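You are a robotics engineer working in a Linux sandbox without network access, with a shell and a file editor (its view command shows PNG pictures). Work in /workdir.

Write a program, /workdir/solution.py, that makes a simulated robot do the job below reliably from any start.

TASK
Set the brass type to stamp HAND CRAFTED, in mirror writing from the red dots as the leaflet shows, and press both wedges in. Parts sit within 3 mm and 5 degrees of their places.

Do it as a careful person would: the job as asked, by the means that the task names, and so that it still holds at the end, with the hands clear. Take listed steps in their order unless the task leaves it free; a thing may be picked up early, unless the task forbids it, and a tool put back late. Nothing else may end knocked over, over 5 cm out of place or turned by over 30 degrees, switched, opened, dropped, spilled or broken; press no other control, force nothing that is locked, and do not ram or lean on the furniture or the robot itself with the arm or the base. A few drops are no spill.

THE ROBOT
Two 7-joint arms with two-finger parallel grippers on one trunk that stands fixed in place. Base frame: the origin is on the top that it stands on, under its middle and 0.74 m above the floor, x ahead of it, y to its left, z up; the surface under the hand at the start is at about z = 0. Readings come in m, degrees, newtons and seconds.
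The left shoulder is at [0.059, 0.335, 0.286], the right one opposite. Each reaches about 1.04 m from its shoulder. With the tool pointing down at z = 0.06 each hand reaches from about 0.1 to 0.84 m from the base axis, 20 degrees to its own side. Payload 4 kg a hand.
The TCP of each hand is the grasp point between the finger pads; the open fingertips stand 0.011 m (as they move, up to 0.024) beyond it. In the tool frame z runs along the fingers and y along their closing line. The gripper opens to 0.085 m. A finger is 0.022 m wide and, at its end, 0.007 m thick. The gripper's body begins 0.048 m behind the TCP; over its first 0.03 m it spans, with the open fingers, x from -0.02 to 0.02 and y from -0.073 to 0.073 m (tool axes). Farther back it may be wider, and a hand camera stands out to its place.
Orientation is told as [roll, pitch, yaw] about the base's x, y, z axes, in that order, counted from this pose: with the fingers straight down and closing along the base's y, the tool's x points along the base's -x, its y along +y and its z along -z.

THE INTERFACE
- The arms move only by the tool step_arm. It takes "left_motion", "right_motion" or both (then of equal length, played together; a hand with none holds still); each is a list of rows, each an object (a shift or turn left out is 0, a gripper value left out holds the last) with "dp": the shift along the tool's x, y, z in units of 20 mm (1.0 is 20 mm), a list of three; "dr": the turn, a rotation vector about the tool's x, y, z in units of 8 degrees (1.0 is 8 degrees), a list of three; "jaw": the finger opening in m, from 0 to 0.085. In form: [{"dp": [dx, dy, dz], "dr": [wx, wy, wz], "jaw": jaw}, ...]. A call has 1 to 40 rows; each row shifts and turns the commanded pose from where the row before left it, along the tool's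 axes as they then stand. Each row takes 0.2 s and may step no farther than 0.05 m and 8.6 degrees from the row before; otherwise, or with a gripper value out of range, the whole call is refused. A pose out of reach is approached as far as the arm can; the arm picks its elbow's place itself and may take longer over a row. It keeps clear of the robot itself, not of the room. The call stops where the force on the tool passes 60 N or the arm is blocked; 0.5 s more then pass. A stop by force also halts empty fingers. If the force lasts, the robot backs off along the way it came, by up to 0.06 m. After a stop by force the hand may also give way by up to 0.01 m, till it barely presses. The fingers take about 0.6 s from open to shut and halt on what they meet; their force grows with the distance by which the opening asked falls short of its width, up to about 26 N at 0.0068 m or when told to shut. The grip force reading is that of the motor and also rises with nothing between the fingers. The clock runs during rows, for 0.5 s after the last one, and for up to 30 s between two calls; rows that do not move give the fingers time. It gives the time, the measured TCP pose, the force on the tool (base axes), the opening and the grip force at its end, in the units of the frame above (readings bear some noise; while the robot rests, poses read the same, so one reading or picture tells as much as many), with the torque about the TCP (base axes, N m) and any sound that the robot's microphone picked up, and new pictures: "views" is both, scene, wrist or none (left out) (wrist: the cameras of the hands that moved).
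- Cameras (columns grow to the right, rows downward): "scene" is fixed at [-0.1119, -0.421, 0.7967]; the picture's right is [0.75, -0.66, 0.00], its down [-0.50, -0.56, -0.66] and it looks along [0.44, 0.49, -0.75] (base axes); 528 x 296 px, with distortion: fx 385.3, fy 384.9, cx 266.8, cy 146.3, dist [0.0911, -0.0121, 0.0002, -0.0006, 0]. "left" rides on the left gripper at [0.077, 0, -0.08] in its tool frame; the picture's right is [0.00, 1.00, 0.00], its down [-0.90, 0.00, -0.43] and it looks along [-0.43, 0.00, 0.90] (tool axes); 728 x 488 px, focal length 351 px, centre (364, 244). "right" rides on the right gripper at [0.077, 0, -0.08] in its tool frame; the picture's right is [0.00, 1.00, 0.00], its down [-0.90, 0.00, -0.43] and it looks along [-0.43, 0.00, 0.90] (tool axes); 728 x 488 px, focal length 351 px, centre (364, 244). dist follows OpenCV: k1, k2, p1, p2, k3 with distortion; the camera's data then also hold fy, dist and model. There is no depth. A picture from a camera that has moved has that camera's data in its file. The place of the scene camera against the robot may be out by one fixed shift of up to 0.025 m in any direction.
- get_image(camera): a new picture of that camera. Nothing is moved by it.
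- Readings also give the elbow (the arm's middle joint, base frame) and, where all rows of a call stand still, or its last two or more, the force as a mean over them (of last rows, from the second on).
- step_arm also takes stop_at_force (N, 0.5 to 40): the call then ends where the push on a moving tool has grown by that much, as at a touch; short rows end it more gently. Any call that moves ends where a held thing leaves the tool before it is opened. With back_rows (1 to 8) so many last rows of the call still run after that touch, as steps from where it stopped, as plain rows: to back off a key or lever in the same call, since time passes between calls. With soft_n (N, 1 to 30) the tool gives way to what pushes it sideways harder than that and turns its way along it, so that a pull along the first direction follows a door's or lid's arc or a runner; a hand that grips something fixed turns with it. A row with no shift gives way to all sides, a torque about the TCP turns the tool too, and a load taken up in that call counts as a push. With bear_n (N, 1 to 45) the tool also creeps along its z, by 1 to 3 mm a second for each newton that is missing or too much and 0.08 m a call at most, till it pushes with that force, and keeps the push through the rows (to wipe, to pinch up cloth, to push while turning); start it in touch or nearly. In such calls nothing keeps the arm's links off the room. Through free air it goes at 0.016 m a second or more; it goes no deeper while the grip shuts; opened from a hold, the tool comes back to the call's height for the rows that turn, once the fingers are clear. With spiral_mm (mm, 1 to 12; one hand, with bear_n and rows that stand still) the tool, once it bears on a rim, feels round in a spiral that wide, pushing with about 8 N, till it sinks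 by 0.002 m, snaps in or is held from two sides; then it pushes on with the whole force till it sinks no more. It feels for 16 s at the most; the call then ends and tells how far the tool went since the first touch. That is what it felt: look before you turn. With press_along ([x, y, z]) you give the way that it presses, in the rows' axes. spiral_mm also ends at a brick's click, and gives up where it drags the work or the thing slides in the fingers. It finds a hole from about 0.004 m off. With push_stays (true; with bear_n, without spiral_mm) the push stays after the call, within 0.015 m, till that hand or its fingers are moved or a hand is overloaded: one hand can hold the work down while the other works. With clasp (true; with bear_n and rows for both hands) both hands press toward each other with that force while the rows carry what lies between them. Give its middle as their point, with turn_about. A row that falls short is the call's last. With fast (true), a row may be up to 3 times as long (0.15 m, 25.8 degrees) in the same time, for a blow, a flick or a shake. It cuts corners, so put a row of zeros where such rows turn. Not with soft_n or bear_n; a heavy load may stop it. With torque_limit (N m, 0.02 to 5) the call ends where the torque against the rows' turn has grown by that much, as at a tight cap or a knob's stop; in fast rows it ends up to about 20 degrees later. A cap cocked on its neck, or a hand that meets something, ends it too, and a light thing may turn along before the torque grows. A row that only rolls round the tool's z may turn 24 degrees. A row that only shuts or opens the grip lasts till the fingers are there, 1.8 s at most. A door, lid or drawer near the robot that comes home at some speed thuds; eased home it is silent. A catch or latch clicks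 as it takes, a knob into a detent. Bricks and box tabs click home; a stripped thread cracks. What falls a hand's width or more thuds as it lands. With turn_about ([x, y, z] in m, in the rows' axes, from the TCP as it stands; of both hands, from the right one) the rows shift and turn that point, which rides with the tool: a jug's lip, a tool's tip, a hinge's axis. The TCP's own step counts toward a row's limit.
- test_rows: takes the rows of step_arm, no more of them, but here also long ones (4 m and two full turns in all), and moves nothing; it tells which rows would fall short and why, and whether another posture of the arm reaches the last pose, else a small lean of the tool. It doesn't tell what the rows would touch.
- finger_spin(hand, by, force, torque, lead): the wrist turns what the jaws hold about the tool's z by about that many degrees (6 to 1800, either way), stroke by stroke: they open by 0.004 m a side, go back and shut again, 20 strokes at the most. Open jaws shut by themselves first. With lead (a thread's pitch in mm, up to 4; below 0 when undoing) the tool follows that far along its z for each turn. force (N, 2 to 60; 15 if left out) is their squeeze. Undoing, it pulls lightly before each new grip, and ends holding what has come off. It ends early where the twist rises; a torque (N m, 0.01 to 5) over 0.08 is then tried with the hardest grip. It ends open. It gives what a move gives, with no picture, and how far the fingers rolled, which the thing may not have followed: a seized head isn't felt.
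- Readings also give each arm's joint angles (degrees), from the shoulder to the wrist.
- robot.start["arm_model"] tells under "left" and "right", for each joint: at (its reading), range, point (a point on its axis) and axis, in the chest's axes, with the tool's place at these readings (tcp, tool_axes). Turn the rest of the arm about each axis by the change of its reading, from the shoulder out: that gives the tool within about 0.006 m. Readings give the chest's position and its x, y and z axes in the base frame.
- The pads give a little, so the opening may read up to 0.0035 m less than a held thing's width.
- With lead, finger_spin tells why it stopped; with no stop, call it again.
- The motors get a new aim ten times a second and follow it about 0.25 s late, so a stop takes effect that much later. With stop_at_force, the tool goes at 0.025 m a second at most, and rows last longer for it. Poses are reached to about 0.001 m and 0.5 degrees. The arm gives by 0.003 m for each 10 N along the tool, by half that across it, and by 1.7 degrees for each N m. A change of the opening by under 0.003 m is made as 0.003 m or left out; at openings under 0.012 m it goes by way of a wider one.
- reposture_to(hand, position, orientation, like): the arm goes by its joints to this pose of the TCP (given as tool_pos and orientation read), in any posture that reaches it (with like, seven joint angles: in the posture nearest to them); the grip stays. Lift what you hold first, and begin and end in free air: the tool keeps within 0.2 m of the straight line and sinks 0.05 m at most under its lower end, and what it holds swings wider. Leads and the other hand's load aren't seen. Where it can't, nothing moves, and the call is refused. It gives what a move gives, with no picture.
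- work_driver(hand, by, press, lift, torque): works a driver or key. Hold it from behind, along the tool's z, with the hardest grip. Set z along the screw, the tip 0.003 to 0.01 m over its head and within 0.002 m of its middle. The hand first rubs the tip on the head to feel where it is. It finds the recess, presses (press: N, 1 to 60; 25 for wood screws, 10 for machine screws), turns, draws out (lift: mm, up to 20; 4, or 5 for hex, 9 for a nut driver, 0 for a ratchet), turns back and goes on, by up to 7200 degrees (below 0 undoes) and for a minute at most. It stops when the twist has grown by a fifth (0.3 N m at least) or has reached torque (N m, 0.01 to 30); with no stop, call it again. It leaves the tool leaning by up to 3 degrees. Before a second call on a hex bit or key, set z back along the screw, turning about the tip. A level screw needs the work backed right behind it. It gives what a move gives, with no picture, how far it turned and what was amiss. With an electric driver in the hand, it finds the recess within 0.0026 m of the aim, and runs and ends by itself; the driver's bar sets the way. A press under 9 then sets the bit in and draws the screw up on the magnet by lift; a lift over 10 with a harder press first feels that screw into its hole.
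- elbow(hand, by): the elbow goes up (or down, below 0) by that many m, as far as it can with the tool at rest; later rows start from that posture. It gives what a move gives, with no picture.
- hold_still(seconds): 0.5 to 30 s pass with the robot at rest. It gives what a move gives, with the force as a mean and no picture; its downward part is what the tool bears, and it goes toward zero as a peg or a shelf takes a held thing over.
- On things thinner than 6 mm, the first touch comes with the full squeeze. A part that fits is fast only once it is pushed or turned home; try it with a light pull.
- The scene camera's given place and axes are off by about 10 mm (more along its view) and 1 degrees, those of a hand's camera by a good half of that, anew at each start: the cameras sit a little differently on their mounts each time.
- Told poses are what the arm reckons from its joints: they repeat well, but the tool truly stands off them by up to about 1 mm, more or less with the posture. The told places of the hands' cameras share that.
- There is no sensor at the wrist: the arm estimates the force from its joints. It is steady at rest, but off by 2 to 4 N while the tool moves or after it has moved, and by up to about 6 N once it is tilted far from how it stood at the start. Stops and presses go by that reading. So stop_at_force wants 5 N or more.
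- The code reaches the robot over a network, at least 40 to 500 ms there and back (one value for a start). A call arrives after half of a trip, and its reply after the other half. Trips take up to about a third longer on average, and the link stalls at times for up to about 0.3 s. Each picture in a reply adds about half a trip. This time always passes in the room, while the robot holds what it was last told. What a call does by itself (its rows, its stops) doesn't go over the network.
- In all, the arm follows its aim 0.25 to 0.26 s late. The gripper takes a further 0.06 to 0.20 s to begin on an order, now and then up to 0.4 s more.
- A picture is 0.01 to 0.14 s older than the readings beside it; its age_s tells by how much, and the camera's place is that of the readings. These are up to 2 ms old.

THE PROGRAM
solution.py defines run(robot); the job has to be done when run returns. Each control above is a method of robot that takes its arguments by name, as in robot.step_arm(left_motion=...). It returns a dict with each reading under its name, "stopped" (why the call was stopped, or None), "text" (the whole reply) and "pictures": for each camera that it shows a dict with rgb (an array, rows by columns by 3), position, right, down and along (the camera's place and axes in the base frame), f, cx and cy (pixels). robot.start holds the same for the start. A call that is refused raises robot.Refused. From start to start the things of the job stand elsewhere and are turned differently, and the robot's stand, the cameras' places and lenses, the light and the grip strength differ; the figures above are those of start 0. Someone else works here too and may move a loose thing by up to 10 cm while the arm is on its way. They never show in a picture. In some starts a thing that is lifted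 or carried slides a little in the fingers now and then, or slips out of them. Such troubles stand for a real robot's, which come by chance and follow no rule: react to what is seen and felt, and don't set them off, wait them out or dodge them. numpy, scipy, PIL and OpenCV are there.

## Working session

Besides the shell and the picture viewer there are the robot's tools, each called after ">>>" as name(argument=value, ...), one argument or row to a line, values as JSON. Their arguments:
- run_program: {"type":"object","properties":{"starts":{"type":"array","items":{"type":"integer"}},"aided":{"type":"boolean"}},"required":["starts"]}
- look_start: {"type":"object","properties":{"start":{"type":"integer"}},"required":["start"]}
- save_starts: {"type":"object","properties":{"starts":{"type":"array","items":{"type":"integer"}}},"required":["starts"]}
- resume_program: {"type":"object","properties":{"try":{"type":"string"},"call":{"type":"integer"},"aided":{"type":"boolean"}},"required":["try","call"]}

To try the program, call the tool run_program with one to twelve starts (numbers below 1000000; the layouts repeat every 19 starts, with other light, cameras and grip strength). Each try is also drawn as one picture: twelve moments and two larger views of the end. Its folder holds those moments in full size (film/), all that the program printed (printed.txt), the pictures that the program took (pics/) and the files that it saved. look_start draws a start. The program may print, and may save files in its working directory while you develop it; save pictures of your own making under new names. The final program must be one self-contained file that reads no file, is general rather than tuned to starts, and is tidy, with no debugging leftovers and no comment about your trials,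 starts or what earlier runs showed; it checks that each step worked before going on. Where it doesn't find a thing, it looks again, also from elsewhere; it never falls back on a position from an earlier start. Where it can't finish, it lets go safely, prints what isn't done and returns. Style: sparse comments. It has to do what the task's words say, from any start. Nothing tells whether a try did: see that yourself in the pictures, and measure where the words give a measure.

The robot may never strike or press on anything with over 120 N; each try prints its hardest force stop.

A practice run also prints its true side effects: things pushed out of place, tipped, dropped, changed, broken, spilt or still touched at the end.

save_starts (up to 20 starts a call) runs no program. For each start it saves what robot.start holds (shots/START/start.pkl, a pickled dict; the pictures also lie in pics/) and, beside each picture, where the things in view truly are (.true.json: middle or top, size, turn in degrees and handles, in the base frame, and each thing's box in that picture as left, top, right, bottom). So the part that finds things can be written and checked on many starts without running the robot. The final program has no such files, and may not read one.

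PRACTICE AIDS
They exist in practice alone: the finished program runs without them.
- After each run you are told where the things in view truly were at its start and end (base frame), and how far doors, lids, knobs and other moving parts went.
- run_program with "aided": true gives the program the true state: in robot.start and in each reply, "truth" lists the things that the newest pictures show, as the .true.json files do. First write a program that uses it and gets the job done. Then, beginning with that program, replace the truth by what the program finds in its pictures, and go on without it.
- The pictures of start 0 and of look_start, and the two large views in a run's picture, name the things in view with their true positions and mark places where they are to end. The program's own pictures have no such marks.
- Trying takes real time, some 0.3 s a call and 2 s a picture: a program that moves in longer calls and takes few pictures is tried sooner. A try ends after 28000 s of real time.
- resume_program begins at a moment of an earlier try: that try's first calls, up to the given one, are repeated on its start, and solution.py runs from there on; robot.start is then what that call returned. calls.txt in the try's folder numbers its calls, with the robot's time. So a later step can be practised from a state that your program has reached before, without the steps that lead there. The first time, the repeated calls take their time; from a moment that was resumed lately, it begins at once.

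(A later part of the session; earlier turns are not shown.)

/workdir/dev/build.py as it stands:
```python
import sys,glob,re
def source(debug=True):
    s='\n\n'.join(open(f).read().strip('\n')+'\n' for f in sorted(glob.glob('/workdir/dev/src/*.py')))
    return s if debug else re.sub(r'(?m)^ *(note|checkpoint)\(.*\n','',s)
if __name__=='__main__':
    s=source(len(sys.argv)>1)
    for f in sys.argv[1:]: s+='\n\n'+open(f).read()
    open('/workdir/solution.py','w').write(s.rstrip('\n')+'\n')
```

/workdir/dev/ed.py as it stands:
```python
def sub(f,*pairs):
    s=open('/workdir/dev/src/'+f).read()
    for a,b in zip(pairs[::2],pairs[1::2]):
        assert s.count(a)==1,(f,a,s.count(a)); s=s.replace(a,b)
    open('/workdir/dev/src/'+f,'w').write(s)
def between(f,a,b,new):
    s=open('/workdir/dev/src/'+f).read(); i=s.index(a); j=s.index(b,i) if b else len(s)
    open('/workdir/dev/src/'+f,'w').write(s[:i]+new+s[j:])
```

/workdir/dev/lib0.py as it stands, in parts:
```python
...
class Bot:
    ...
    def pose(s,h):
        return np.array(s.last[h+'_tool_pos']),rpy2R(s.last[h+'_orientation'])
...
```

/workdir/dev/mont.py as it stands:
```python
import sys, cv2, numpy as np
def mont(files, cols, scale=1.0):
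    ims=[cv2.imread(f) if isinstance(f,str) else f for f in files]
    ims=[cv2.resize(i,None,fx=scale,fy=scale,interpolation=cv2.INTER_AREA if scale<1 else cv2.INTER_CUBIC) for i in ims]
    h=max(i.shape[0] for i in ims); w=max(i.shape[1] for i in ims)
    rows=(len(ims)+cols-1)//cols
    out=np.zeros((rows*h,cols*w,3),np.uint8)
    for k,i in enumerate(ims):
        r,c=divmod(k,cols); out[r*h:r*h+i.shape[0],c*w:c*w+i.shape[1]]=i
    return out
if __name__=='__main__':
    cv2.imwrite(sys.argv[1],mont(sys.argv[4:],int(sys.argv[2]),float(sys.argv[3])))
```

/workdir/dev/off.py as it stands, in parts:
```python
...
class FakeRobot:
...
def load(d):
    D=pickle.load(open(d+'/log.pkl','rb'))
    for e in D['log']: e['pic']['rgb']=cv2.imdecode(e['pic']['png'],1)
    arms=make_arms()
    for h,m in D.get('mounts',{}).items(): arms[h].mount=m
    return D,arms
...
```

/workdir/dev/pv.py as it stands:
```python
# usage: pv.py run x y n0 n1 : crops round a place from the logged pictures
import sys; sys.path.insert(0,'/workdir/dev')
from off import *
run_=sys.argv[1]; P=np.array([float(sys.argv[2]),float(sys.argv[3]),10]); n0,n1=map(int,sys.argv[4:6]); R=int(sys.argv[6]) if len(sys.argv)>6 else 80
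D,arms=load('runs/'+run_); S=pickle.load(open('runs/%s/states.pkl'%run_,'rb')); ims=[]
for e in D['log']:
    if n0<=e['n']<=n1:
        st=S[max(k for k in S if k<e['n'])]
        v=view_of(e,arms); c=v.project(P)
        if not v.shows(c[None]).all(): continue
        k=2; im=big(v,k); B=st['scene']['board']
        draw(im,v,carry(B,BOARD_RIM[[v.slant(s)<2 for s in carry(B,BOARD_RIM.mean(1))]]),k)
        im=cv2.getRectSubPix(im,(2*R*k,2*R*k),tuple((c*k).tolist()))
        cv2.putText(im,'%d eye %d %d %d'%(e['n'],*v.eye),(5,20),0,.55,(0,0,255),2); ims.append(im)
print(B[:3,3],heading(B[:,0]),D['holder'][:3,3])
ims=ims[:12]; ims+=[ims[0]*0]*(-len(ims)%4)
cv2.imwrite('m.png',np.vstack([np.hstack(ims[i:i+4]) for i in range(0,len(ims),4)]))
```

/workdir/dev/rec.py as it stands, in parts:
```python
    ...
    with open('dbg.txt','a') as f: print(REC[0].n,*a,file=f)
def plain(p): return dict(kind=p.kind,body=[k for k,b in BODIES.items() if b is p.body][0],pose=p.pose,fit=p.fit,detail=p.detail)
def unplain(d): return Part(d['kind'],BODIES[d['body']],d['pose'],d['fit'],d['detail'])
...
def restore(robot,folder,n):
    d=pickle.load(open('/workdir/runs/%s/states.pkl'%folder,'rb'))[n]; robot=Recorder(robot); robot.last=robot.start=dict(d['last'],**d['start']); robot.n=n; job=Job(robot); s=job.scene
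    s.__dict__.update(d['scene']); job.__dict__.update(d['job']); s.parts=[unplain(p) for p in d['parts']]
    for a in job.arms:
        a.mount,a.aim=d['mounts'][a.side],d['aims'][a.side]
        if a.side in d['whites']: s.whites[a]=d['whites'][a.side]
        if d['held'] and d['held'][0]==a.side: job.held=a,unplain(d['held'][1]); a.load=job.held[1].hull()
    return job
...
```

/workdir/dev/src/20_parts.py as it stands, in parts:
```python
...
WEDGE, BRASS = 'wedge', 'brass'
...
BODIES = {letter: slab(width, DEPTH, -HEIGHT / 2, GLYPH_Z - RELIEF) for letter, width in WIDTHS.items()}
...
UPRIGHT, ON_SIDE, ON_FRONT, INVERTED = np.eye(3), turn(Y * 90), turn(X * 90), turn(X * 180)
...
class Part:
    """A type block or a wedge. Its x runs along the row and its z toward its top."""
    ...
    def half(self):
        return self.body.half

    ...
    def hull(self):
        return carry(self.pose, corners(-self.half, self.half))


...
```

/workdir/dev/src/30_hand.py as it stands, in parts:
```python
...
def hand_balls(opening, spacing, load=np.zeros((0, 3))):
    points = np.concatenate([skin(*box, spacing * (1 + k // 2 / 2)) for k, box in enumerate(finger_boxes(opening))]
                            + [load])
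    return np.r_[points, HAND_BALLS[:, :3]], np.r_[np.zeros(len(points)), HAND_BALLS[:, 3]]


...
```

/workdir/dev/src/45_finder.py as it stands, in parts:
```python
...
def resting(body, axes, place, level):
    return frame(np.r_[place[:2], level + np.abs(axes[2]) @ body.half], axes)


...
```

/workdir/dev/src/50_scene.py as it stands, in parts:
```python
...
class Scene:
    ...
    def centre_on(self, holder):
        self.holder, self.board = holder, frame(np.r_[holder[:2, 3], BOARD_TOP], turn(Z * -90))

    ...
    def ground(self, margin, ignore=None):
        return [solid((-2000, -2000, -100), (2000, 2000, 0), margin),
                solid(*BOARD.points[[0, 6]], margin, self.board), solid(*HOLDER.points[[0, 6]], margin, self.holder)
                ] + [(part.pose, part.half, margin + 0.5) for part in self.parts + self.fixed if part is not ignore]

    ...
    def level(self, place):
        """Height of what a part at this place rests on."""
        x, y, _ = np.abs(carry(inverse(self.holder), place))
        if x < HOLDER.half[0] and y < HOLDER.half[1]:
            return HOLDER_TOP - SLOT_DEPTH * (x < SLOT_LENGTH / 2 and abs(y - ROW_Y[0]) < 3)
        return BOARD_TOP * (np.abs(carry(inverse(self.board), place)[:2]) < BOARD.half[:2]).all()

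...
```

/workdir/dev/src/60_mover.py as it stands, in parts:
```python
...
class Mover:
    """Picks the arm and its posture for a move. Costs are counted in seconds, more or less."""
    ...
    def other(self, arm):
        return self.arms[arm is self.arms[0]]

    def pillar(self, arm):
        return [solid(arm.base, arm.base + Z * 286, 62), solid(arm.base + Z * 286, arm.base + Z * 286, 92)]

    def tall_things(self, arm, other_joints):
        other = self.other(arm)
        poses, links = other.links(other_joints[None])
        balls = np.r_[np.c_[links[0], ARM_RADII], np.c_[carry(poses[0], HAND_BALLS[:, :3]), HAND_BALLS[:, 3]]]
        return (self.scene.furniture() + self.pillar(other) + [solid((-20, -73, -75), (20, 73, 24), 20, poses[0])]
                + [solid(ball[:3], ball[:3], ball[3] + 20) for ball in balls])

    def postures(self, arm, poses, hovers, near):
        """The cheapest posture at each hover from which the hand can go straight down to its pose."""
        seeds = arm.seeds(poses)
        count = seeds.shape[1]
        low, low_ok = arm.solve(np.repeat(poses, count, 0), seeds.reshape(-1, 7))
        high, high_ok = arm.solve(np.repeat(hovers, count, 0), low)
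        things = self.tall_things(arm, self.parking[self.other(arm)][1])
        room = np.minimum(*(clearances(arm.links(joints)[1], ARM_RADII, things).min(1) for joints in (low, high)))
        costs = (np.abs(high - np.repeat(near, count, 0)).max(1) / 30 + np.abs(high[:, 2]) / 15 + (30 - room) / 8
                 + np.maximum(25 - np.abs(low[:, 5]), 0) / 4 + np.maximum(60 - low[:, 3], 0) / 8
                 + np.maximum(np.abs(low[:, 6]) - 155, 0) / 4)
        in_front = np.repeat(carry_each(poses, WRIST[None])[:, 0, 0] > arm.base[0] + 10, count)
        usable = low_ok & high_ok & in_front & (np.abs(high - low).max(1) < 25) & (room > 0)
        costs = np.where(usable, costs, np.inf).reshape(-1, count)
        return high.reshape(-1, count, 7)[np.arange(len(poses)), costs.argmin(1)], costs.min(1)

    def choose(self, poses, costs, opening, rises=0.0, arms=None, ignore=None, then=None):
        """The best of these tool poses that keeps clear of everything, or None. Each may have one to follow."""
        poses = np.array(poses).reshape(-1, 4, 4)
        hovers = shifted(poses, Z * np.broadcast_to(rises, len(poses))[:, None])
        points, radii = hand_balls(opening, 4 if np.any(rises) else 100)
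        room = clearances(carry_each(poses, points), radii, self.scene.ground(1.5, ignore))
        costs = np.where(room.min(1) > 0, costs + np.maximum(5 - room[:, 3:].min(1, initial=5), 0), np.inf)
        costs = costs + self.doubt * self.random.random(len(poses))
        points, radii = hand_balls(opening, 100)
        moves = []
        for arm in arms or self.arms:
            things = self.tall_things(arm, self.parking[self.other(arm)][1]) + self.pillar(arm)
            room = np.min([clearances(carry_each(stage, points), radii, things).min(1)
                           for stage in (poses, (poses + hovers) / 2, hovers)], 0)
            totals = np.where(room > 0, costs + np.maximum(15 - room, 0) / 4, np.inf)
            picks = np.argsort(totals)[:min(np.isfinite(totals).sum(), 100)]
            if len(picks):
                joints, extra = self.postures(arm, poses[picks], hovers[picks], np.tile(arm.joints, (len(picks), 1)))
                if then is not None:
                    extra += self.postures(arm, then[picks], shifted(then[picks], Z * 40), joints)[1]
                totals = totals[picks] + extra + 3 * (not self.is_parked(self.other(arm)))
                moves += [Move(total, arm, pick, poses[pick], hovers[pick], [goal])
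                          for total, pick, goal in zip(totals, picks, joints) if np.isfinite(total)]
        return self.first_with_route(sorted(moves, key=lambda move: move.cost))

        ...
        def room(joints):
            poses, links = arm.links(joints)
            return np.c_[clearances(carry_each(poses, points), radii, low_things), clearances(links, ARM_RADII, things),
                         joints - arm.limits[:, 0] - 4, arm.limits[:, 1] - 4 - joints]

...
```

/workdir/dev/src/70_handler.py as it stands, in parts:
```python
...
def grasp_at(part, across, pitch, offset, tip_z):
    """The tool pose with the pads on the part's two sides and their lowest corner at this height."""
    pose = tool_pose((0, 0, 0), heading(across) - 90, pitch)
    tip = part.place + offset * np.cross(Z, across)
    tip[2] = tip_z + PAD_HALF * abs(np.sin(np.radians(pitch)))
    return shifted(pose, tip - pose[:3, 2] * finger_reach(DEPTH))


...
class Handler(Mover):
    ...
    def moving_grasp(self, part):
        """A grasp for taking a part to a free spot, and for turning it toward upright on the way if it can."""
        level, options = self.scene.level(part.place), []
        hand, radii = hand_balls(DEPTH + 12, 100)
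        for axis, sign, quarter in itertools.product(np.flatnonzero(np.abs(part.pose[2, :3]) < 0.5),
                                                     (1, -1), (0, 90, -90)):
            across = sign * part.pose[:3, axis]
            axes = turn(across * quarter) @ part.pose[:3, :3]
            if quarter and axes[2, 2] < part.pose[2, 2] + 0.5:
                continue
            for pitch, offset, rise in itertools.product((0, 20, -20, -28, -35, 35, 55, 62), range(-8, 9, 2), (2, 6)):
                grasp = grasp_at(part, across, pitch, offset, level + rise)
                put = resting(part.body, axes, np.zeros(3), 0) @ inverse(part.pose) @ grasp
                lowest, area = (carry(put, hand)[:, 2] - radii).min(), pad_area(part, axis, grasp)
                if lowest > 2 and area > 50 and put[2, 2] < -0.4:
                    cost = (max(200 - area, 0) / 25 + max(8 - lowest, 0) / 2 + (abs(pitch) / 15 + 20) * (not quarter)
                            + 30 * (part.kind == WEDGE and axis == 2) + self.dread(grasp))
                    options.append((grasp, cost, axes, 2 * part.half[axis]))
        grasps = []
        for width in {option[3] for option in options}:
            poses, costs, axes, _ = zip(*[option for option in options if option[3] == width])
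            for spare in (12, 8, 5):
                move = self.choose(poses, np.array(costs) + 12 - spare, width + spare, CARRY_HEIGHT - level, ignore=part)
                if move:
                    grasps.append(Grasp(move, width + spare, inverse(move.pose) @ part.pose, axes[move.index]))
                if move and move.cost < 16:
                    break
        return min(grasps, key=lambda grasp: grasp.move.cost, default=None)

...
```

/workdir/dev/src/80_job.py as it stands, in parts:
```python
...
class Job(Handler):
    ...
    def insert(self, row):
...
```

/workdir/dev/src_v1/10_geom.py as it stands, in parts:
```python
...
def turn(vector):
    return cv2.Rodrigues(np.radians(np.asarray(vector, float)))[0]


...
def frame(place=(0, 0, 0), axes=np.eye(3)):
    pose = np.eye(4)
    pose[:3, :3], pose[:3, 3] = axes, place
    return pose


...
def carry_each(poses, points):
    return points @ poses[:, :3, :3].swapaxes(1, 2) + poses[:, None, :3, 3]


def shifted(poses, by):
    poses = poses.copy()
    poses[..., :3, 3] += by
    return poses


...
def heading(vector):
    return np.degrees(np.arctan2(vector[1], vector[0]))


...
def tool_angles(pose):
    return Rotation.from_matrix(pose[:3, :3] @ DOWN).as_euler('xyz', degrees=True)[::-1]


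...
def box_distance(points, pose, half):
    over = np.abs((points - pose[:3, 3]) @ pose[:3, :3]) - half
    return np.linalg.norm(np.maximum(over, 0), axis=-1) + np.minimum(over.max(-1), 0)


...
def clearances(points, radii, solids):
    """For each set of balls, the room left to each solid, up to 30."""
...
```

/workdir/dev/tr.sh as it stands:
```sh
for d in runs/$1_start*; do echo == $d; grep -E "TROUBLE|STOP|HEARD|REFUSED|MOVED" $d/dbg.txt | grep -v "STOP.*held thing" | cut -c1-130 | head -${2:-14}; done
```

```bash
cd /workdir && sed -i 's/body=\[k for k,b in BODIES.items() if b is p.body\]\[0\]/body=([k for k,b in BODIES.items() if b is p.body]+[None])[0]/; s/BODIES\[d\[.body.\]\]/BODIES.get(d["body"],LUMP)/' dev/rec.py && sh dev/tr.sh 019 5 && cat > dev/t24.py <<'E'
import sys,os; sys.path.insert(0,'/workdir/dev')
from off import *
S=pickle.load(open('runs/019_start26/states.pkl','rb')); n=sorted(S)[-3]
job=restore(FakeRobot(7),'019_start26',n); job.doubt=0
part=min(job.scene.parts,key=lambda p:np.linalg.norm(p.place-(180,-295,8))); print(part.kind,part.place,heading(part.pose[:,0]))
for axis in (0,1):
  for sign in (1,-1):
    for pitch in (0,20,-20):
      for off,rise in ((0,13),(-4,13),(4,13),(0,16)):
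        g=grasp_at(part,sign*part.pose[:3,axis],pitch,off,rise); op=2*part.half[axis]+7
        pts,rad=hand_balls(op,4); room=clearances(carry_each(g[None],pts),rad,job.scene.ground(1.5,part))[0]
        out=[]
        for arm in job.arms:
            things=job.tall_things(arm,job.parking[job.other(arm)][1])+job.pillar(arm); p2,r2=hand_balls(op,100)
            r=clearances(carry_each(np.array([g,shifted(g,Z*30),shifted(g,Z*60)]),p2),r2,things).min(0)
            j,c=job.postures(arm,g[None],shifted(g,Z*60)[None],arm.joints[None])
            out.append((round(r.min()),int(r.argmin()),c.round(1).tolist()))
        if off==0 and rise==13 or room.min()>0 and 0: print(axis,sign,pitch,off,rise,'yaw %d'%tool_angles(g)[0],'ground',room.min().round(1),room.argmin(),out)
E
python3 dev/t24.py
```

```text
== runs/019_start19
170 TROUBLE the wedge was not where it had been seen
== runs/019_start23
== runs/019_start26
105 TROUBLE the fingers find no room round the letter N
107 TROUBLE the fingers find no room round the letter N
109 TROUBLE the fingers find no room round the letter N
111 TROUBLE the fingers find no room round the letter N
113 TROUBLE the fingers find no room round the letter N
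== runs/019_start27
== runs/019_start31
127 TROUBLE the letter A slipped
157 TROUBLE stopped (right hand): the held thing left the tool; the commanded pose is now the measured one
408 TROUBLE stopped (right hand): the held thing left the tool; the commanded pose is now the measured one
504 TROUBLE stopped (right hand): the held thing left the tool; the commanded pose is now the measured one
N [ 179.92 -294.79   11.  ] 74.78096044810836
0 1 0 0 13 yaw -15 ground -0.4 1 [(-47, 9, [inf]), (-47, 32, [inf])]
0 1 20 0 13 yaw -15 ground -0.4 1 [(0, 9, [inf]), (0, 32, [inf])]
0 1 -20 0 13 yaw -15 ground 4.9 1 [(-66, 9, [inf]), (-66, 32, [inf])]
0 -1 0 0 13 yaw 164 ground -0.4 1 [(-7, 9, [inf]), (-7, 32, [inf])]
0 -1 20 0 13 yaw 164 ground 4.9 1 [(-66, 9, [inf]), (-66, 32, [inf])]
0 -1 -20 0 13 yaw 164 ground -0.4 1 [(7, 22, [inf]), (30, 0, [inf])]
1 1 0 0 13 yaw 74 ground -0.2 1 [(-33, 9, [inf]), (-33, 32, [inf])]
1 1 20 0 13 yaw 74 ground -0.3 1 [(1, 9, [3.6]), (1, 32, [inf])]
1 1 -20 0 13 yaw 74 ground -0.3 1 [(-24, 9, [inf]), (-24, 32, [inf])]
1 -1 0 0 13 yaw -105 ground -0.2 1 [(-7, 9, [inf]), (-7, 32, [inf])]
1 -1 20 0 13 yaw -105 ground -0.3 1 [(-24, 9, [inf]), (-24, 32, [inf])]
1 -1 -20 0 13 yaw -105 ground -0.3 1 [(30, 8, [2.4]), (30, 31, [inf])]
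```

```bash
cd /workdir && cat > /tmp/e.py <<'E'
import sys; sys.path.insert(0,'/workdir/dev')
from ed import *
sub('70_handler.py',
"""            for pitch, offset, rise in itertools.product((0, 20, -20, -28, -35, 35, 55, 62), range(-8, 9, 2), (2, 6)):
""","""            pitches = (-28, -35, 35, 55, 62) if quarter else (0, 10, -10, 20, -20, 35, -35)
            for pitch, offset, rise in itertools.product(pitches, range(-10, 11, 2), (2, 6, 14)):
""")
sub('60_mover.py',
"totals = np.where(room > 0, costs + np.maximum(15 - room, 0) / 4, np.inf)","totals = np.where(room > -0.7 * self.doubt, costs + np.maximum(15 - room, 0) / 4, np.inf)",
"& (room > 0)\n","& (room > -0.7 * self.doubt)\n")
E
python3 /tmp/e.py; cat > dev/t25.py <<'E'
import sys,os; sys.path.insert(0,'/workdir/dev')
from off import *
rng=np.random.default_rng(int(sys.argv[1])); HX=float(sys.argv[2])
job=Job(FakeRobot(0)); job.scene.centre_on(frame((HX,15,32),turn(Z*-90)))
for a in job.arms: a.pose,a.joints=job.parking[a]; a.aim=a.pose; a.opening=40
Mover.first_with_route=lambda s,m: m[0] if m else None
t=time.time()
for x in map(int,sys.argv[3].split(',')):
    row=''
    for y in range(-400,401,40):
        P=np.array([x,y,0.]); lev=job.scene.level(P)
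        if any(np.linalg.norm((P-a.base)[:2])<95 for a in job.arms) or lev>12: row+=' . '; continue
        for rest in (UPRIGHT,ON_SIDE):
            for k in range(20):
                part=Part('N' if rest is UPRIGHT else BRASS,BODIES['N'],resting(BODIES['N'],turn(Z*rng.uniform(0,360))@rest,P,lev),1,2)
                if min(box_distance(part.hull()+Z*.5,p,h).min() for p,h,_ in job.scene.ground(0))>0: break
            else: row+='-'; continue
            job.scene.parts=[part]; c='X'
            for d in (0,10):
                job.doubt=d
                if job.moving_grasp(part): c='o' if d==0 else 'd'; break
            job.scene.parts=[]; row+=c
        row+=' '
    print(x,row,flush=True)
print(time.time()-t)
E
export OMP_NUM_THREADS=1 OPENBLAS_NUM_THREADS=1; (timeout 550 python3 dev/t25.py 1 280 80,100,125,155,180 > /tmp/a.txt &  timeout 550 python3 dev/t25.py 2 330 130,175,205,450,490 > /tmp/b.txt; wait); cat /tmp/a.txt /tmp/b.txt
```

```text
80  .  .  .  .  . oo oo oo oo oo od oo oo oo oo oo  .  .  .  .  . 
100  .  .  .  . oo oo oo oo oo oo oo oo oo oo oo oo oo  .  .  .  . 
125 Xd  .  .  . oo oo oo oX oo oo oo oo oX oo oo oo oo  .  .  . dX 
155 oo oo oo oo oo oo oo oo oo oo oo oo oo oo oo oo oo oo oo oo -- 
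180 oo oo oo oo oo oo oo oo oo oo oo oo oo oo oo oo oo oo oo oo -- 
324.0647819042206
130 oo  .  .  . oo oo oo oo oo oo oo oo oo oo oo oo oo  .  .  . dX 
175 oo oo oo oo oo oo oo oo oo oo oo oo oo oo oo oo oo oo oo oX dX 
205 oo oo oo oo oo oo oo oo oo oo oo oo oo oo oo oo oo oo oo oo -- 
450 oo oo oo oo oo oo oo oo oo oo oo oo oo oo oo oo oo oo oo oo -- 
490 XX XX XX XX XX XX XX XX XX XX XX XX XX XX XX XX XX XX XX XX XX 
367.0731909275055
```

```bash
cd /workdir && cat > dev/t26.py <<'E'
import sys,os; sys.path.insert(0,'/workdir/dev')
from off import *
job=Job(FakeRobot(0)); job.scene.centre_on(frame((280,15,32),turn(Z*-90)))
for a in job.arms: a.pose,a.joints=job.parking[a]; a.aim=a.pose; a.opening=40
Mover.first_with_route=lambda s,m: m[0] if m else None
for rest,nm in ((ON_SIDE,'side'),(ON_FRONT,'front'),(UPRIGHT,'up')):
  for gap in (0.3,3):
    row=''
    for yaw in range(0,180,15):
        part=Part(BRASS,BODIES['N'],resting(BODIES['N'],turn(Z*yaw)@rest,np.array([100,-120,0.]),0),1,2)
        part.pose[0,3]+=139.75-gap-part.hull()[:,0].max()
        job.scene.parts=[part]; g=job.moving_grasp(part); row+=' %d'%g.move.cost if g else ' X'
    print(nm,gap,row,flush=True)
E
python3 dev/t26.py
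```

```text
side 0.3  27 28 29 X X 30 29 30 X X 30 29
side 3  27 27 29 33 31 29 28 29 31 33 29 27
front 0.3  28 30 X X 28 26 25 26 28 X X 30
front 3  28 28 34 32 27 26 25 26 27 31 34 28
up 0.3  26 27 27 27 27 26 23 25 27 27 27 27
up 3  25 26 27 27 26 23 23 24 25 27 27 26
```

```bash
cd /workdir && sed -i 's/itertools.product(pitches, range(-10, 11, 2), (2, 6, 14))/itertools.product(pitches, (0, 2, -2, 4, -4, 6, -6, 8, -8, 11, -11, 15, -15), (2, 6, 14))/' dev/src/70_handler.py && time python3 dev/t26.py; python3 dev/build.py dev/rec.py
```

```text
side 0.3  27 28 30 35 38 30 29 30 38 36 30 29
side 3  27 27 29 31 31 29 28 29 31 31 29 27
front 0.3  28 29 X 33 28 26 25 26 28 33 X 29
front 3  28 28 32 29 27 26 25 26 27 29 32 28
up 0.3  26 27 27 27 27 26 23 25 27 27 27 27
up 3  25 26 27 27 26 23 23 24 26 27 27 26
real	1m40.577s
user	1m37.475s
sys	0m3.283s
```

>>> run_program(
  starts=[26,27,29,30,33],
  aided=true,
)

```text
start 26: the program ran to its end; ended at 1014 s after 517 calls; force stops 0; side effects: none; picture: runs/020_start26/film.png
truly, at the start (base frame, m): diamond type block middle [0.341, 0.254, 0.023], turned -179.0 degrees; letter h type block middle [0.198, -0.118, 0.023], turned -133.0 degrees; letter a type block middle [0.409, 0.114, 0.023], turned -16.0 degrees; letter n type block middle [0.18, -0.295, 0.011], turned 75.0 degrees; letter d type block middle [0.401, -0.163, 0.023], turned 145.0 degrees; diamond type block middle [0.225, 0.181, 0.023], turned 70.0 degrees; letter c type block middle [0.268, 0.167, 0.023], turned 21.0 degrees; letter r type block middle [0.297, -0.338, 0.023], turned 30.0 degrees; letter a type block middle [0.197, -0.074, 0.023], turned -56.0 degrees; letter f type block middle [0.312, 0.091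, 0.023], turned -113.0 degrees; letter t type block middle [0.449, -0.285, 0.023], turned -92.0 degrees; letter e type block middle [0.387, -0.212, 0.023], turned 32.0 degrees; letter d type block middle [0.146, 0.03, 0.011], turned 160.0 degrees; locking wedge middle [0.397, -0.067, 0.018], turned 116.0 degrees; locking wedge middle [0.36, 0.054, 0.018], turned -141.0 degrees; type leaflet middle [0.594, -0.062, 0.133], turned -92.0 degrees
truly, at the end (base frame, m): diamond type block middle [0.352, -0.006, 0.034], turned 90.0 degrees; letter h type block middle [0.352, -0.062, 0.034], turned -90.0 degrees; letter a type block middle [0.309, -0.053, 0.034], turned -90.0 degrees; letter n type block middle [0.352, -0.035, 0.034], turned 90.0 degrees; letter d type block middle [0.352, -0.022, 0.034], turned -90.0 degrees; diamond type block middle [0.353, -0.078, 0.034], turned 90.0 degrees; letter c type block middle [0.308, -0.081, 0.034], turned -90.0 degrees; letter r type block middle [0.309, -0.067, 0.034], turned -90.0 degrees; letter a type block middle [0.352, -0.049, 0.034], turned -90.0 degrees; letter f type block middle [0.309, -0.041, 0.034], turned -90.0 degrees; letter t type block middle [0.309, -0.028, 0.034], turned -90.0 degrees; letter e type block middle [0.309, -0.016, 0.034], turned -90.0 degrees; letter d type block middle [0.309, -0.003, 0.034], turned -90.0 degrees; locking wedge middle [0.352, 0.011, 0.033], turned 90.0 degrees; locking wedge middle [0.308, 0.011, 0.033], turned -90.0 degrees; letter b type block middle [0.29, 0.232, 0.023], turned -90.0 degrees
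Both rows are set and wedged.

start 27: the program ran to its end; ended at 1018 s after 497 calls; force stops 0; side effects: none; picture: runs/020_start27/film.png
truly, at the start (base frame, m): diamond type block middle [0.307, 0.406, 0.023], turned 50.0 degrees; letter h type block middle [0.249, -0.067, 0.023], turned 54.0 degrees; letter a type block middle [0.174, 0.192, 0.011], turned -64.0 degrees; letter n type block middle [0.198, -0.188, 0.023], turned -142.0 degrees; letter d type block middle [0.304, 0.201, 0.023], turned 165.0 degrees; diamond type block middle [0.332, 0.342, 0.023], turned 142.0 degrees; letter c type block middle [0.176, 0.241, 0.007], turned 25.0 degrees; letter r type block middle [0.176, 0.014, 0.011], turned 42.0 degrees; letter a type block middle [0.169, 0.129, 0.007], turned 85.0 degrees; letter f type block middle [0.223, -0.031, 0.023], turned 105.0 degrees; letter t type block middle [0.339, -0.106, 0.023], turned -93.0 degrees; letter e type block middle [0.163, 0.057, 0.011], turned -15.0 degrees; letter d type block middle [0.226, 0.034, 0.023], turned -98.0 degrees; locking wedge middle [0.331, -0.219, 0.018], turned 173.0 degrees; locking wedge middle [0.206, 0.204, 0.018], turned 166.0 degrees; type leaflet middle [0.586, 0.077, 0.133], turned -91.0 degrees
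truly, at the end (base frame, m): diamond type block middle [0.352, 0.094, 0.034], turned -90.0 degrees; letter h type block middle [0.352, 0.038, 0.034], turned 90.0 degrees; letter a type block middle [0.352, 0.051, 0.034], turned -90.0 degrees; letter n type block middle [0.352, 0.065, 0.034], turned -90.0 degrees; letter d type block middle [0.308, 0.097, 0.034], turned -90.0 degrees; diamond type block middle [0.353, 0.022, 0.034], turned 90.0 degrees; letter c type block middle [0.309, 0.019, 0.034], turned -90.0 degrees; letter r type block middle [0.309, 0.033, 0.034], turned -90.0 degrees; letter a type block middle [0.308, 0.047, 0.034], turned -90.0 degrees; letter f type block middle [0.308, 0.059, 0.034], turned -90.0 degrees; letter t type block middle [0.308, 0.072, 0.034], turned -90.0 degrees; letter e type block middle [0.308, 0.084, 0.034], turned -90.0 degrees; letter d type block middle [0.352, 0.078, 0.034], turned -90.0 degrees; locking wedge middle [0.308, 0.111, 0.033], turned 90.0 degrees; locking wedge middle [0.352, 0.111, 0.033], turned -90.0 degrees; letter b type block middle [0.29, 0.332, 0.023], turned -90.0 degrees
Both rows are set and wedged.

start 29: the program ran to its end; ended at 912 s after 504 calls; force stops 0; side effects: none; picture: runs/020_start29/film.png
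truly, at the start (base frame, m): diamond type block middle [0.302, 0.209, 0.023], turned 46.0 degrees; letter h type block middle [0.305, -0.276, 0.023], turned 143.0 degrees; letter a type block middle [0.269, 0.109, 0.023], turned 105.0 degrees; letter n type block middle [0.181, -0.198, 0.023], turned 152.0 degrees; letter d type block middle [0.145, -0.061, 0.023], turned -124.0 degrees; diamond type block middle [0.229, 0.328, 0.023], turned -21.0 degrees; letter c type block middle [0.306, 0.327, 0.023], turned -9.0 degrees; letter r type block middle [0.353, -0.007, 0.023], turned -108.0 degrees; letter a type block middle [0.158, 0.156, 0.023], turned 34.0 degrees; letter f type block middle [0.204, -0.289, 0.023], turned -140.0 degrees; letter t type block middle [0.265, -0.275, 0.023], turned -95.0 degrees; letter e type block middle [0.111, -0.06, 0.011], turned 149.0 degrees; letter d type block middle [0.356, 0.098, 0.023], turned 29.0 degrees; locking wedge middle [0.197, 0.091, 0.018], turned -14.0 degrees; locking wedge middle [0.147, 0.091, 0.018], turned 72.0 degrees; type leaflet middle [0.569, 0.012, 0.133], turned -92.0 degrees
truly, at the end (base frame, m): diamond type block middle [0.302, -0.028, 0.034], turned -90.0 degrees; letter h type block middle [0.302, -0.012, 0.034], turned -90.0 degrees; letter a type block middle [0.302, 0.002, 0.034], turned -90.0 degrees; letter n type block middle [0.302, 0.015, 0.034], turned -90.0 degrees; letter d type block middle [0.258, 0.047, 0.034], turned -90.0 degrees; diamond type block middle [0.302, 0.045, 0.034], turned -90.0 degrees; letter c type block middle [0.258, -0.031, 0.034], turned -90.0 degrees; letter r type block middle [0.258, -0.017, 0.034], turned -90.0 degrees; letter a type block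 middle [0.258, -0.003, 0.034], turned -90.0 degrees; letter f type block middle [0.258, 0.01, 0.034], turned -90.0 degrees; letter t type block middle [0.258, 0.022, 0.034], turned -90.0 degrees; letter e type block middle [0.258, 0.034, 0.034], turned -90.0 degrees; letter d type block middle [0.302, 0.028, 0.034], turned -90.0 degrees; locking wedge middle [0.302, 0.061, 0.033], turned -90.0 degrees; locking wedge middle [0.258, 0.061, 0.033], turned -90.0 degrees; letter b type block middle [0.24, 0.282, 0.023], turned -90.0 degrees
Both rows are set and wedged.

start 30: the program ran to its end; ended at 800 s after 418 calls; force stops 0; side effects: none; picture: runs/020_start30/film.png
truly, at the start (base frame, m): diamond type block middle [0.279, 0.214, 0.023], turned -8.0 degrees; letter h type block middle [0.456, -0.073, 0.023], turned -16.0 degrees; letter a type block middle [0.29, 0.154, 0.023], turned -7.0 degrees; letter n type block middle [0.363, -0.229, 0.023], turned 10.0 degrees; letter d type block middle [0.311, 0.022, 0.023], turned -136.0 degrees; diamond type block middle [0.326, 0.312, 0.023], turned -78.0 degrees; letter c type block middle [0.222, 0.204, 0.011], turned -91.0 degrees; letter r type block middle [0.379, -0.131, 0.023], turned 62.0 degrees; letter a type block middle [0.272, -0.077, 0.023], turned 105.0 degrees; letter f type block middle [0.256, -0.289, 0.023], turned 164.0 degrees; letter t type block middle [0.219, 0.055, 0.011], turned -41.0 degrees; letter e type block middle [0.392, -0.084, 0.023], turned 89.0 degrees; letter d type block middle [0.227, 0.096, 0.011], turned 88.0 degrees; locking wedge middle [0.204, -0.104, 0.006], turned 99.0 degrees; locking wedge middle [0.438, -0.202, 0.018], turned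 4.0 degrees; letter p type block middle [0.34, -0.156, 0.023], turned -90.0 degrees
truly, at the end (base frame, m): diamond type block middle [0.402, -0.028, 0.034], turned -90.0 degrees; letter h type block middle [0.402, -0.012, 0.034], turned -90.0 degrees; letter a type block middle [0.358, -0.004, 0.034], turned -90.0 degrees; letter n type block middle [0.402, 0.015, 0.034], turned 90.0 degrees; letter d type block middle [0.402, 0.028, 0.034], turned -90.0 degrees; diamond type block middle [0.402, 0.044, 0.034], turned -90.0 degrees; letter c type block middle [0.358, -0.031, 0.034], turned -90.0 degrees; letter r type block middle [0.358, -0.018, 0.034], turned -90.0 degrees; letter a type block middle [0.402, 0.001, 0.034], turned -90.0 degrees; letter f type block middle [0.358, 0.009, 0.034], turned -90.0 degrees; letter t type block middle [0.358, 0.021, 0.034], turned -90.0 degrees; letter e type block middle [0.358, 0.034, 0.034], turned -90.0 degrees; letter d type block middle [0.358, 0.047, 0.034], turned -90.0 degrees; locking wedge middle [0.402, 0.061, 0.033], turned 90.0 degrees; locking wedge middle [0.358, 0.061, 0.033], turned 90.0 degrees; letter b type block middle [0.34, 0.282, 0.023], turned -90.0 degrees
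Both rows are set and wedged.

start 33: the program ran to its end; ended at 1993 s after 877 calls; force stops 0; side effects: none; picture: runs/020_start33/film.png
truly, at the start (base frame, m): diamond type block middle [0.438, 0.199, 0.023], turned -2.0 degrees; letter h type block middle [0.423, -0.295, 0.023], turned -58.0 degrees; letter a type block middle [0.2, 0.063, 0.011], turned 24.0 degrees; letter n type block middle [0.332, -0.266, 0.023], turned 137.0 degrees; letter d type block middle [0.209, -0.113, 0.011], turned 157.0 degrees; diamond type block middle [0.251, 0.197, 0.023], turned 136.0 degrees; letter c type block middle [0.404, 0.226, 0.023], turned -84.0 degrees; letter r type block middle [0.48, -0.221, 0.023], turned -59.0 degrees; letter a type block middle [0.443, 0.105, 0.023], turned -54.0 degrees; letter f type block middle [0.274, 0.089, 0.023], turned -135.0 degrees; letter t type block middle [0.431, -0.071, 0.023], turned -177.0 degrees; letter e type block middle [0.4, 0.176, 0.023], turned -103.0 degrees; letter d type block middle [0.39, 0.13, 0.023], turned 93.0 degrees; locking wedge middle [0.313, 0.005, 0.018], turned 6.0 degrees; locking wedge middle [0.294, 0.161, 0.018], turned 58.0 degrees; letter o type block middle [0.34, -0.108, 0.023], turned -90.0 degrees
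truly, at the end (base frame, m): diamond type block middle [0.402, -0.028, 0.034], turned -90.0 degrees; letter h type block middle [0.403, -0.012, 0.034], turned -90.0 degrees; letter a type block middle [0.358, -0.003, 0.034], turned -90.0 degrees; letter n type block middle [0.402, 0.015, 0.034], turned 90.0 degrees; letter d type block middle [0.402, 0.028, 0.034], turned -90.0 degrees; diamond type block middle [0.403, 0.045, 0.034], turned 90.0 degrees; letter c type block middle [0.358, -0.031, 0.034], turned -90.0 degrees; letter r type block middle [0.359, -0.017, 0.034], turned -90.0 degrees; letter a type block middle [0.402, 0.002, 0.034], turned -90.0 degrees; letter f type block middle [0.358, 0.009, 0.034], turned -90.0 degrees; letter t type block middle [0.358, 0.022, 0.034], turned -90.0 degrees; letter e type block middle [0.358, 0.034, 0.034], turned -90.0 degrees; letter d type block middle [0.532, 0.139, 0.011], turned 90.0 degrees; locking wedge middle [0.402, 0.061, 0.033], turned -90.0 degrees; letter p type block middle [0.34, -0.156, 0.023], turned -90.0 degrees; letter o type block middle [0.34, -0.108, 0.023], turned -90.0 degrees
row CRAFTED is not set and wedged: no letter D is to be seen
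```

```bash
cd /workdir; sh dev/tr.sh 020 7; grep -v " holder \| down \| slid " runs/020_start33/dbg.txt | grep -A22 "\[7, 6\]" | head -30 | cut -c1-140; n=$(grep -m1 "\[7, 6\]" runs/020_start33/dbg.txt | cut -d' ' -f1); awk -v n=$n '$1>=n && $1<=n+14' runs/020_start33/trace.txt | cut -c1-150;  python3 dev/pv.py 020_start33 532 139 $n 900
```

```text
== runs/020_start26
270 TROUBLE stopped (right hand): the held thing left the tool; the commanded pose is now the measured one
327 TROUBLE stopped (left hand): the held thing left the tool; the commanded pose is now the measured one
== runs/020_start27
== runs/020_start29
71 TROUBLE stopped (right hand): the held thing left the tool; the commanded pose is now the measured one
264 TROUBLE stopped (left hand): the held thing left the tool; the commanded pose is now the measured one
== runs/020_start30
377 REFUSED it found no way there; nothing moved
== runs/020_start33
134 TROUBLE stopped (right hand): the held thing left the tool; the commanded pose is now the measured one
415 TROUBLE no letter D is to be seen
430 TROUBLE no letter D is to be seen
446 TROUBLE no letter D is to be seen
524 TROUBLE no letter D is to be seen
618 TROUBLE no letter D is to be seen
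806 TROUBLE no letter D is to be seen
356 ---- t 734.2 [7, 6] 1 cpu 28
359 inspected D None
359 ---- t 740.8 [7, 6] 1 cpu 28
382 inspected D None
382 ---- t 789.2 [7, 6] 1 cpu 33
415 TROUBLE no letter D is to be seen
415 ---- t 862.7 [7, 6] 1 cpu 40
430 TROUBLE no letter D is to be seen
430 ---- t 892.8 [7, 6] 1 cpu 44
446 TROUBLE no letter D is to be seen
446 ---- t 925.1 [7, 6] 1 cpu 48
465 inspected D None
465 ---- t 969.5 [7, 6] 1 cpu 53
487 inspected D None
487 ---- t 1017.3 [7, 6] 1 cpu 59
524 TROUBLE no letter D is to be seen
524 ---- t 1099.9 [7, 6] 1 cpu 67
541 inspected D None
541 ---- t 1141.0 [7, 6] 1 cpu 70
563 inspected D None
563 ---- t 1194.7 [7, 6] 1 cpu 75
585 inspected D None
585 ---- t 1245.5 [7, 6] 1 cpu 80
618 TROUBLE no letter D is to be seen
618 ---- t 1332.2 [7, 6] 1 cpu 88
636 inspected D None
636 ---- t 1376.7 [7, 6] 1 cpu 92
658 inspected D None
658 ---- t 1429.6 [7, 6] 1 cpu 98
680 inspected D None
356 734.2 step l [359.8  46.6  98.9] [ 0  0 90] q [ 43  30   0 110   0  40  47] o 23.2 F [ 0  0 -2]   
357 738.4 repo l [348.7 461.  108.7] [  0 -15 100] q [-10  21   0 129  28  33  66] o 23.2 F [ 0 -1  0]   
358 739.8 step l [349.  460.8 108.6] [  0 -15 100] q [-10  21   0 129  28  33  66] o 40.0 F [ 0 -2  0]   
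359 740.8 step l [349.  460.8 108.7] [  0 -15 100] q [-10  21   0 129  28  33  66] o 40.0 F [-1 -2  0]   
360 744.0 repo l [351.3 473.3 181. ] [  0   0 120] q [-29  12  -3 119   1  49  86] o 40.0 F [-2  0 -2]   
361 745.5 step l [351.4 472.8 180.5] [  0   0 120] q [-29  12  -3 119   1  49  85] o 85.3 F [-1  0 -2]   
362 746.6 step l [351.4 472.8 180.6] [  0   0 120] q [-29  12  -3 119   1  49  85] o 85.3 F [-1  0 -2]   
363 750.2 repo l [310.5 280.2 180.8] [  0   0 120] q [  8   4  -3 130   0  47  49] o 85.3 F [ 0  1 -1]   
364 751.3 step l [310.5 280.2 180.7] [  0   0 120] q [  8   4  -3 130   0  47  49] o 85.3 F [ 0  0 -1]   
365 754.2 repo l [311.  174.8 180.8] [  0   0 120] q [ 29   9  -2 124   1  48  28] o 85.3 F [-1  0  0]   
366 755.3 step l [311.2 175.2 181. ] [  0   0 120] q [ 29   9  -2 124   0  48  28] o 85.3 F [0 1 0]   
367 757.7 repo l [310.5  69.9 180.7] [  0   0 120] q [ 44  16  -2 113   1  51  13] o 85.3 F [0 0 0]   
368 758.8 step l [310.6  70.4 180.9] [  0   0 120] q [ 44  16  -2 113   1  51  13] o 85.3 F [0 0 0]   
369 761.3 repo l [307.1 -36.5 180.3] [  0   0 105] q [56 26  1 98  0 56 20] o 85.3 F [-2  0 -1]   
370 762.4 step l [307.3 -36.2 180.6] [  0   0 105] q [56 26  1 98  0 56 20] o 85.3 F [-2  1 -1]   
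[380.61  14.7   12.  ] -89.82599747687854 [380.04  14.64  32.  ]
```

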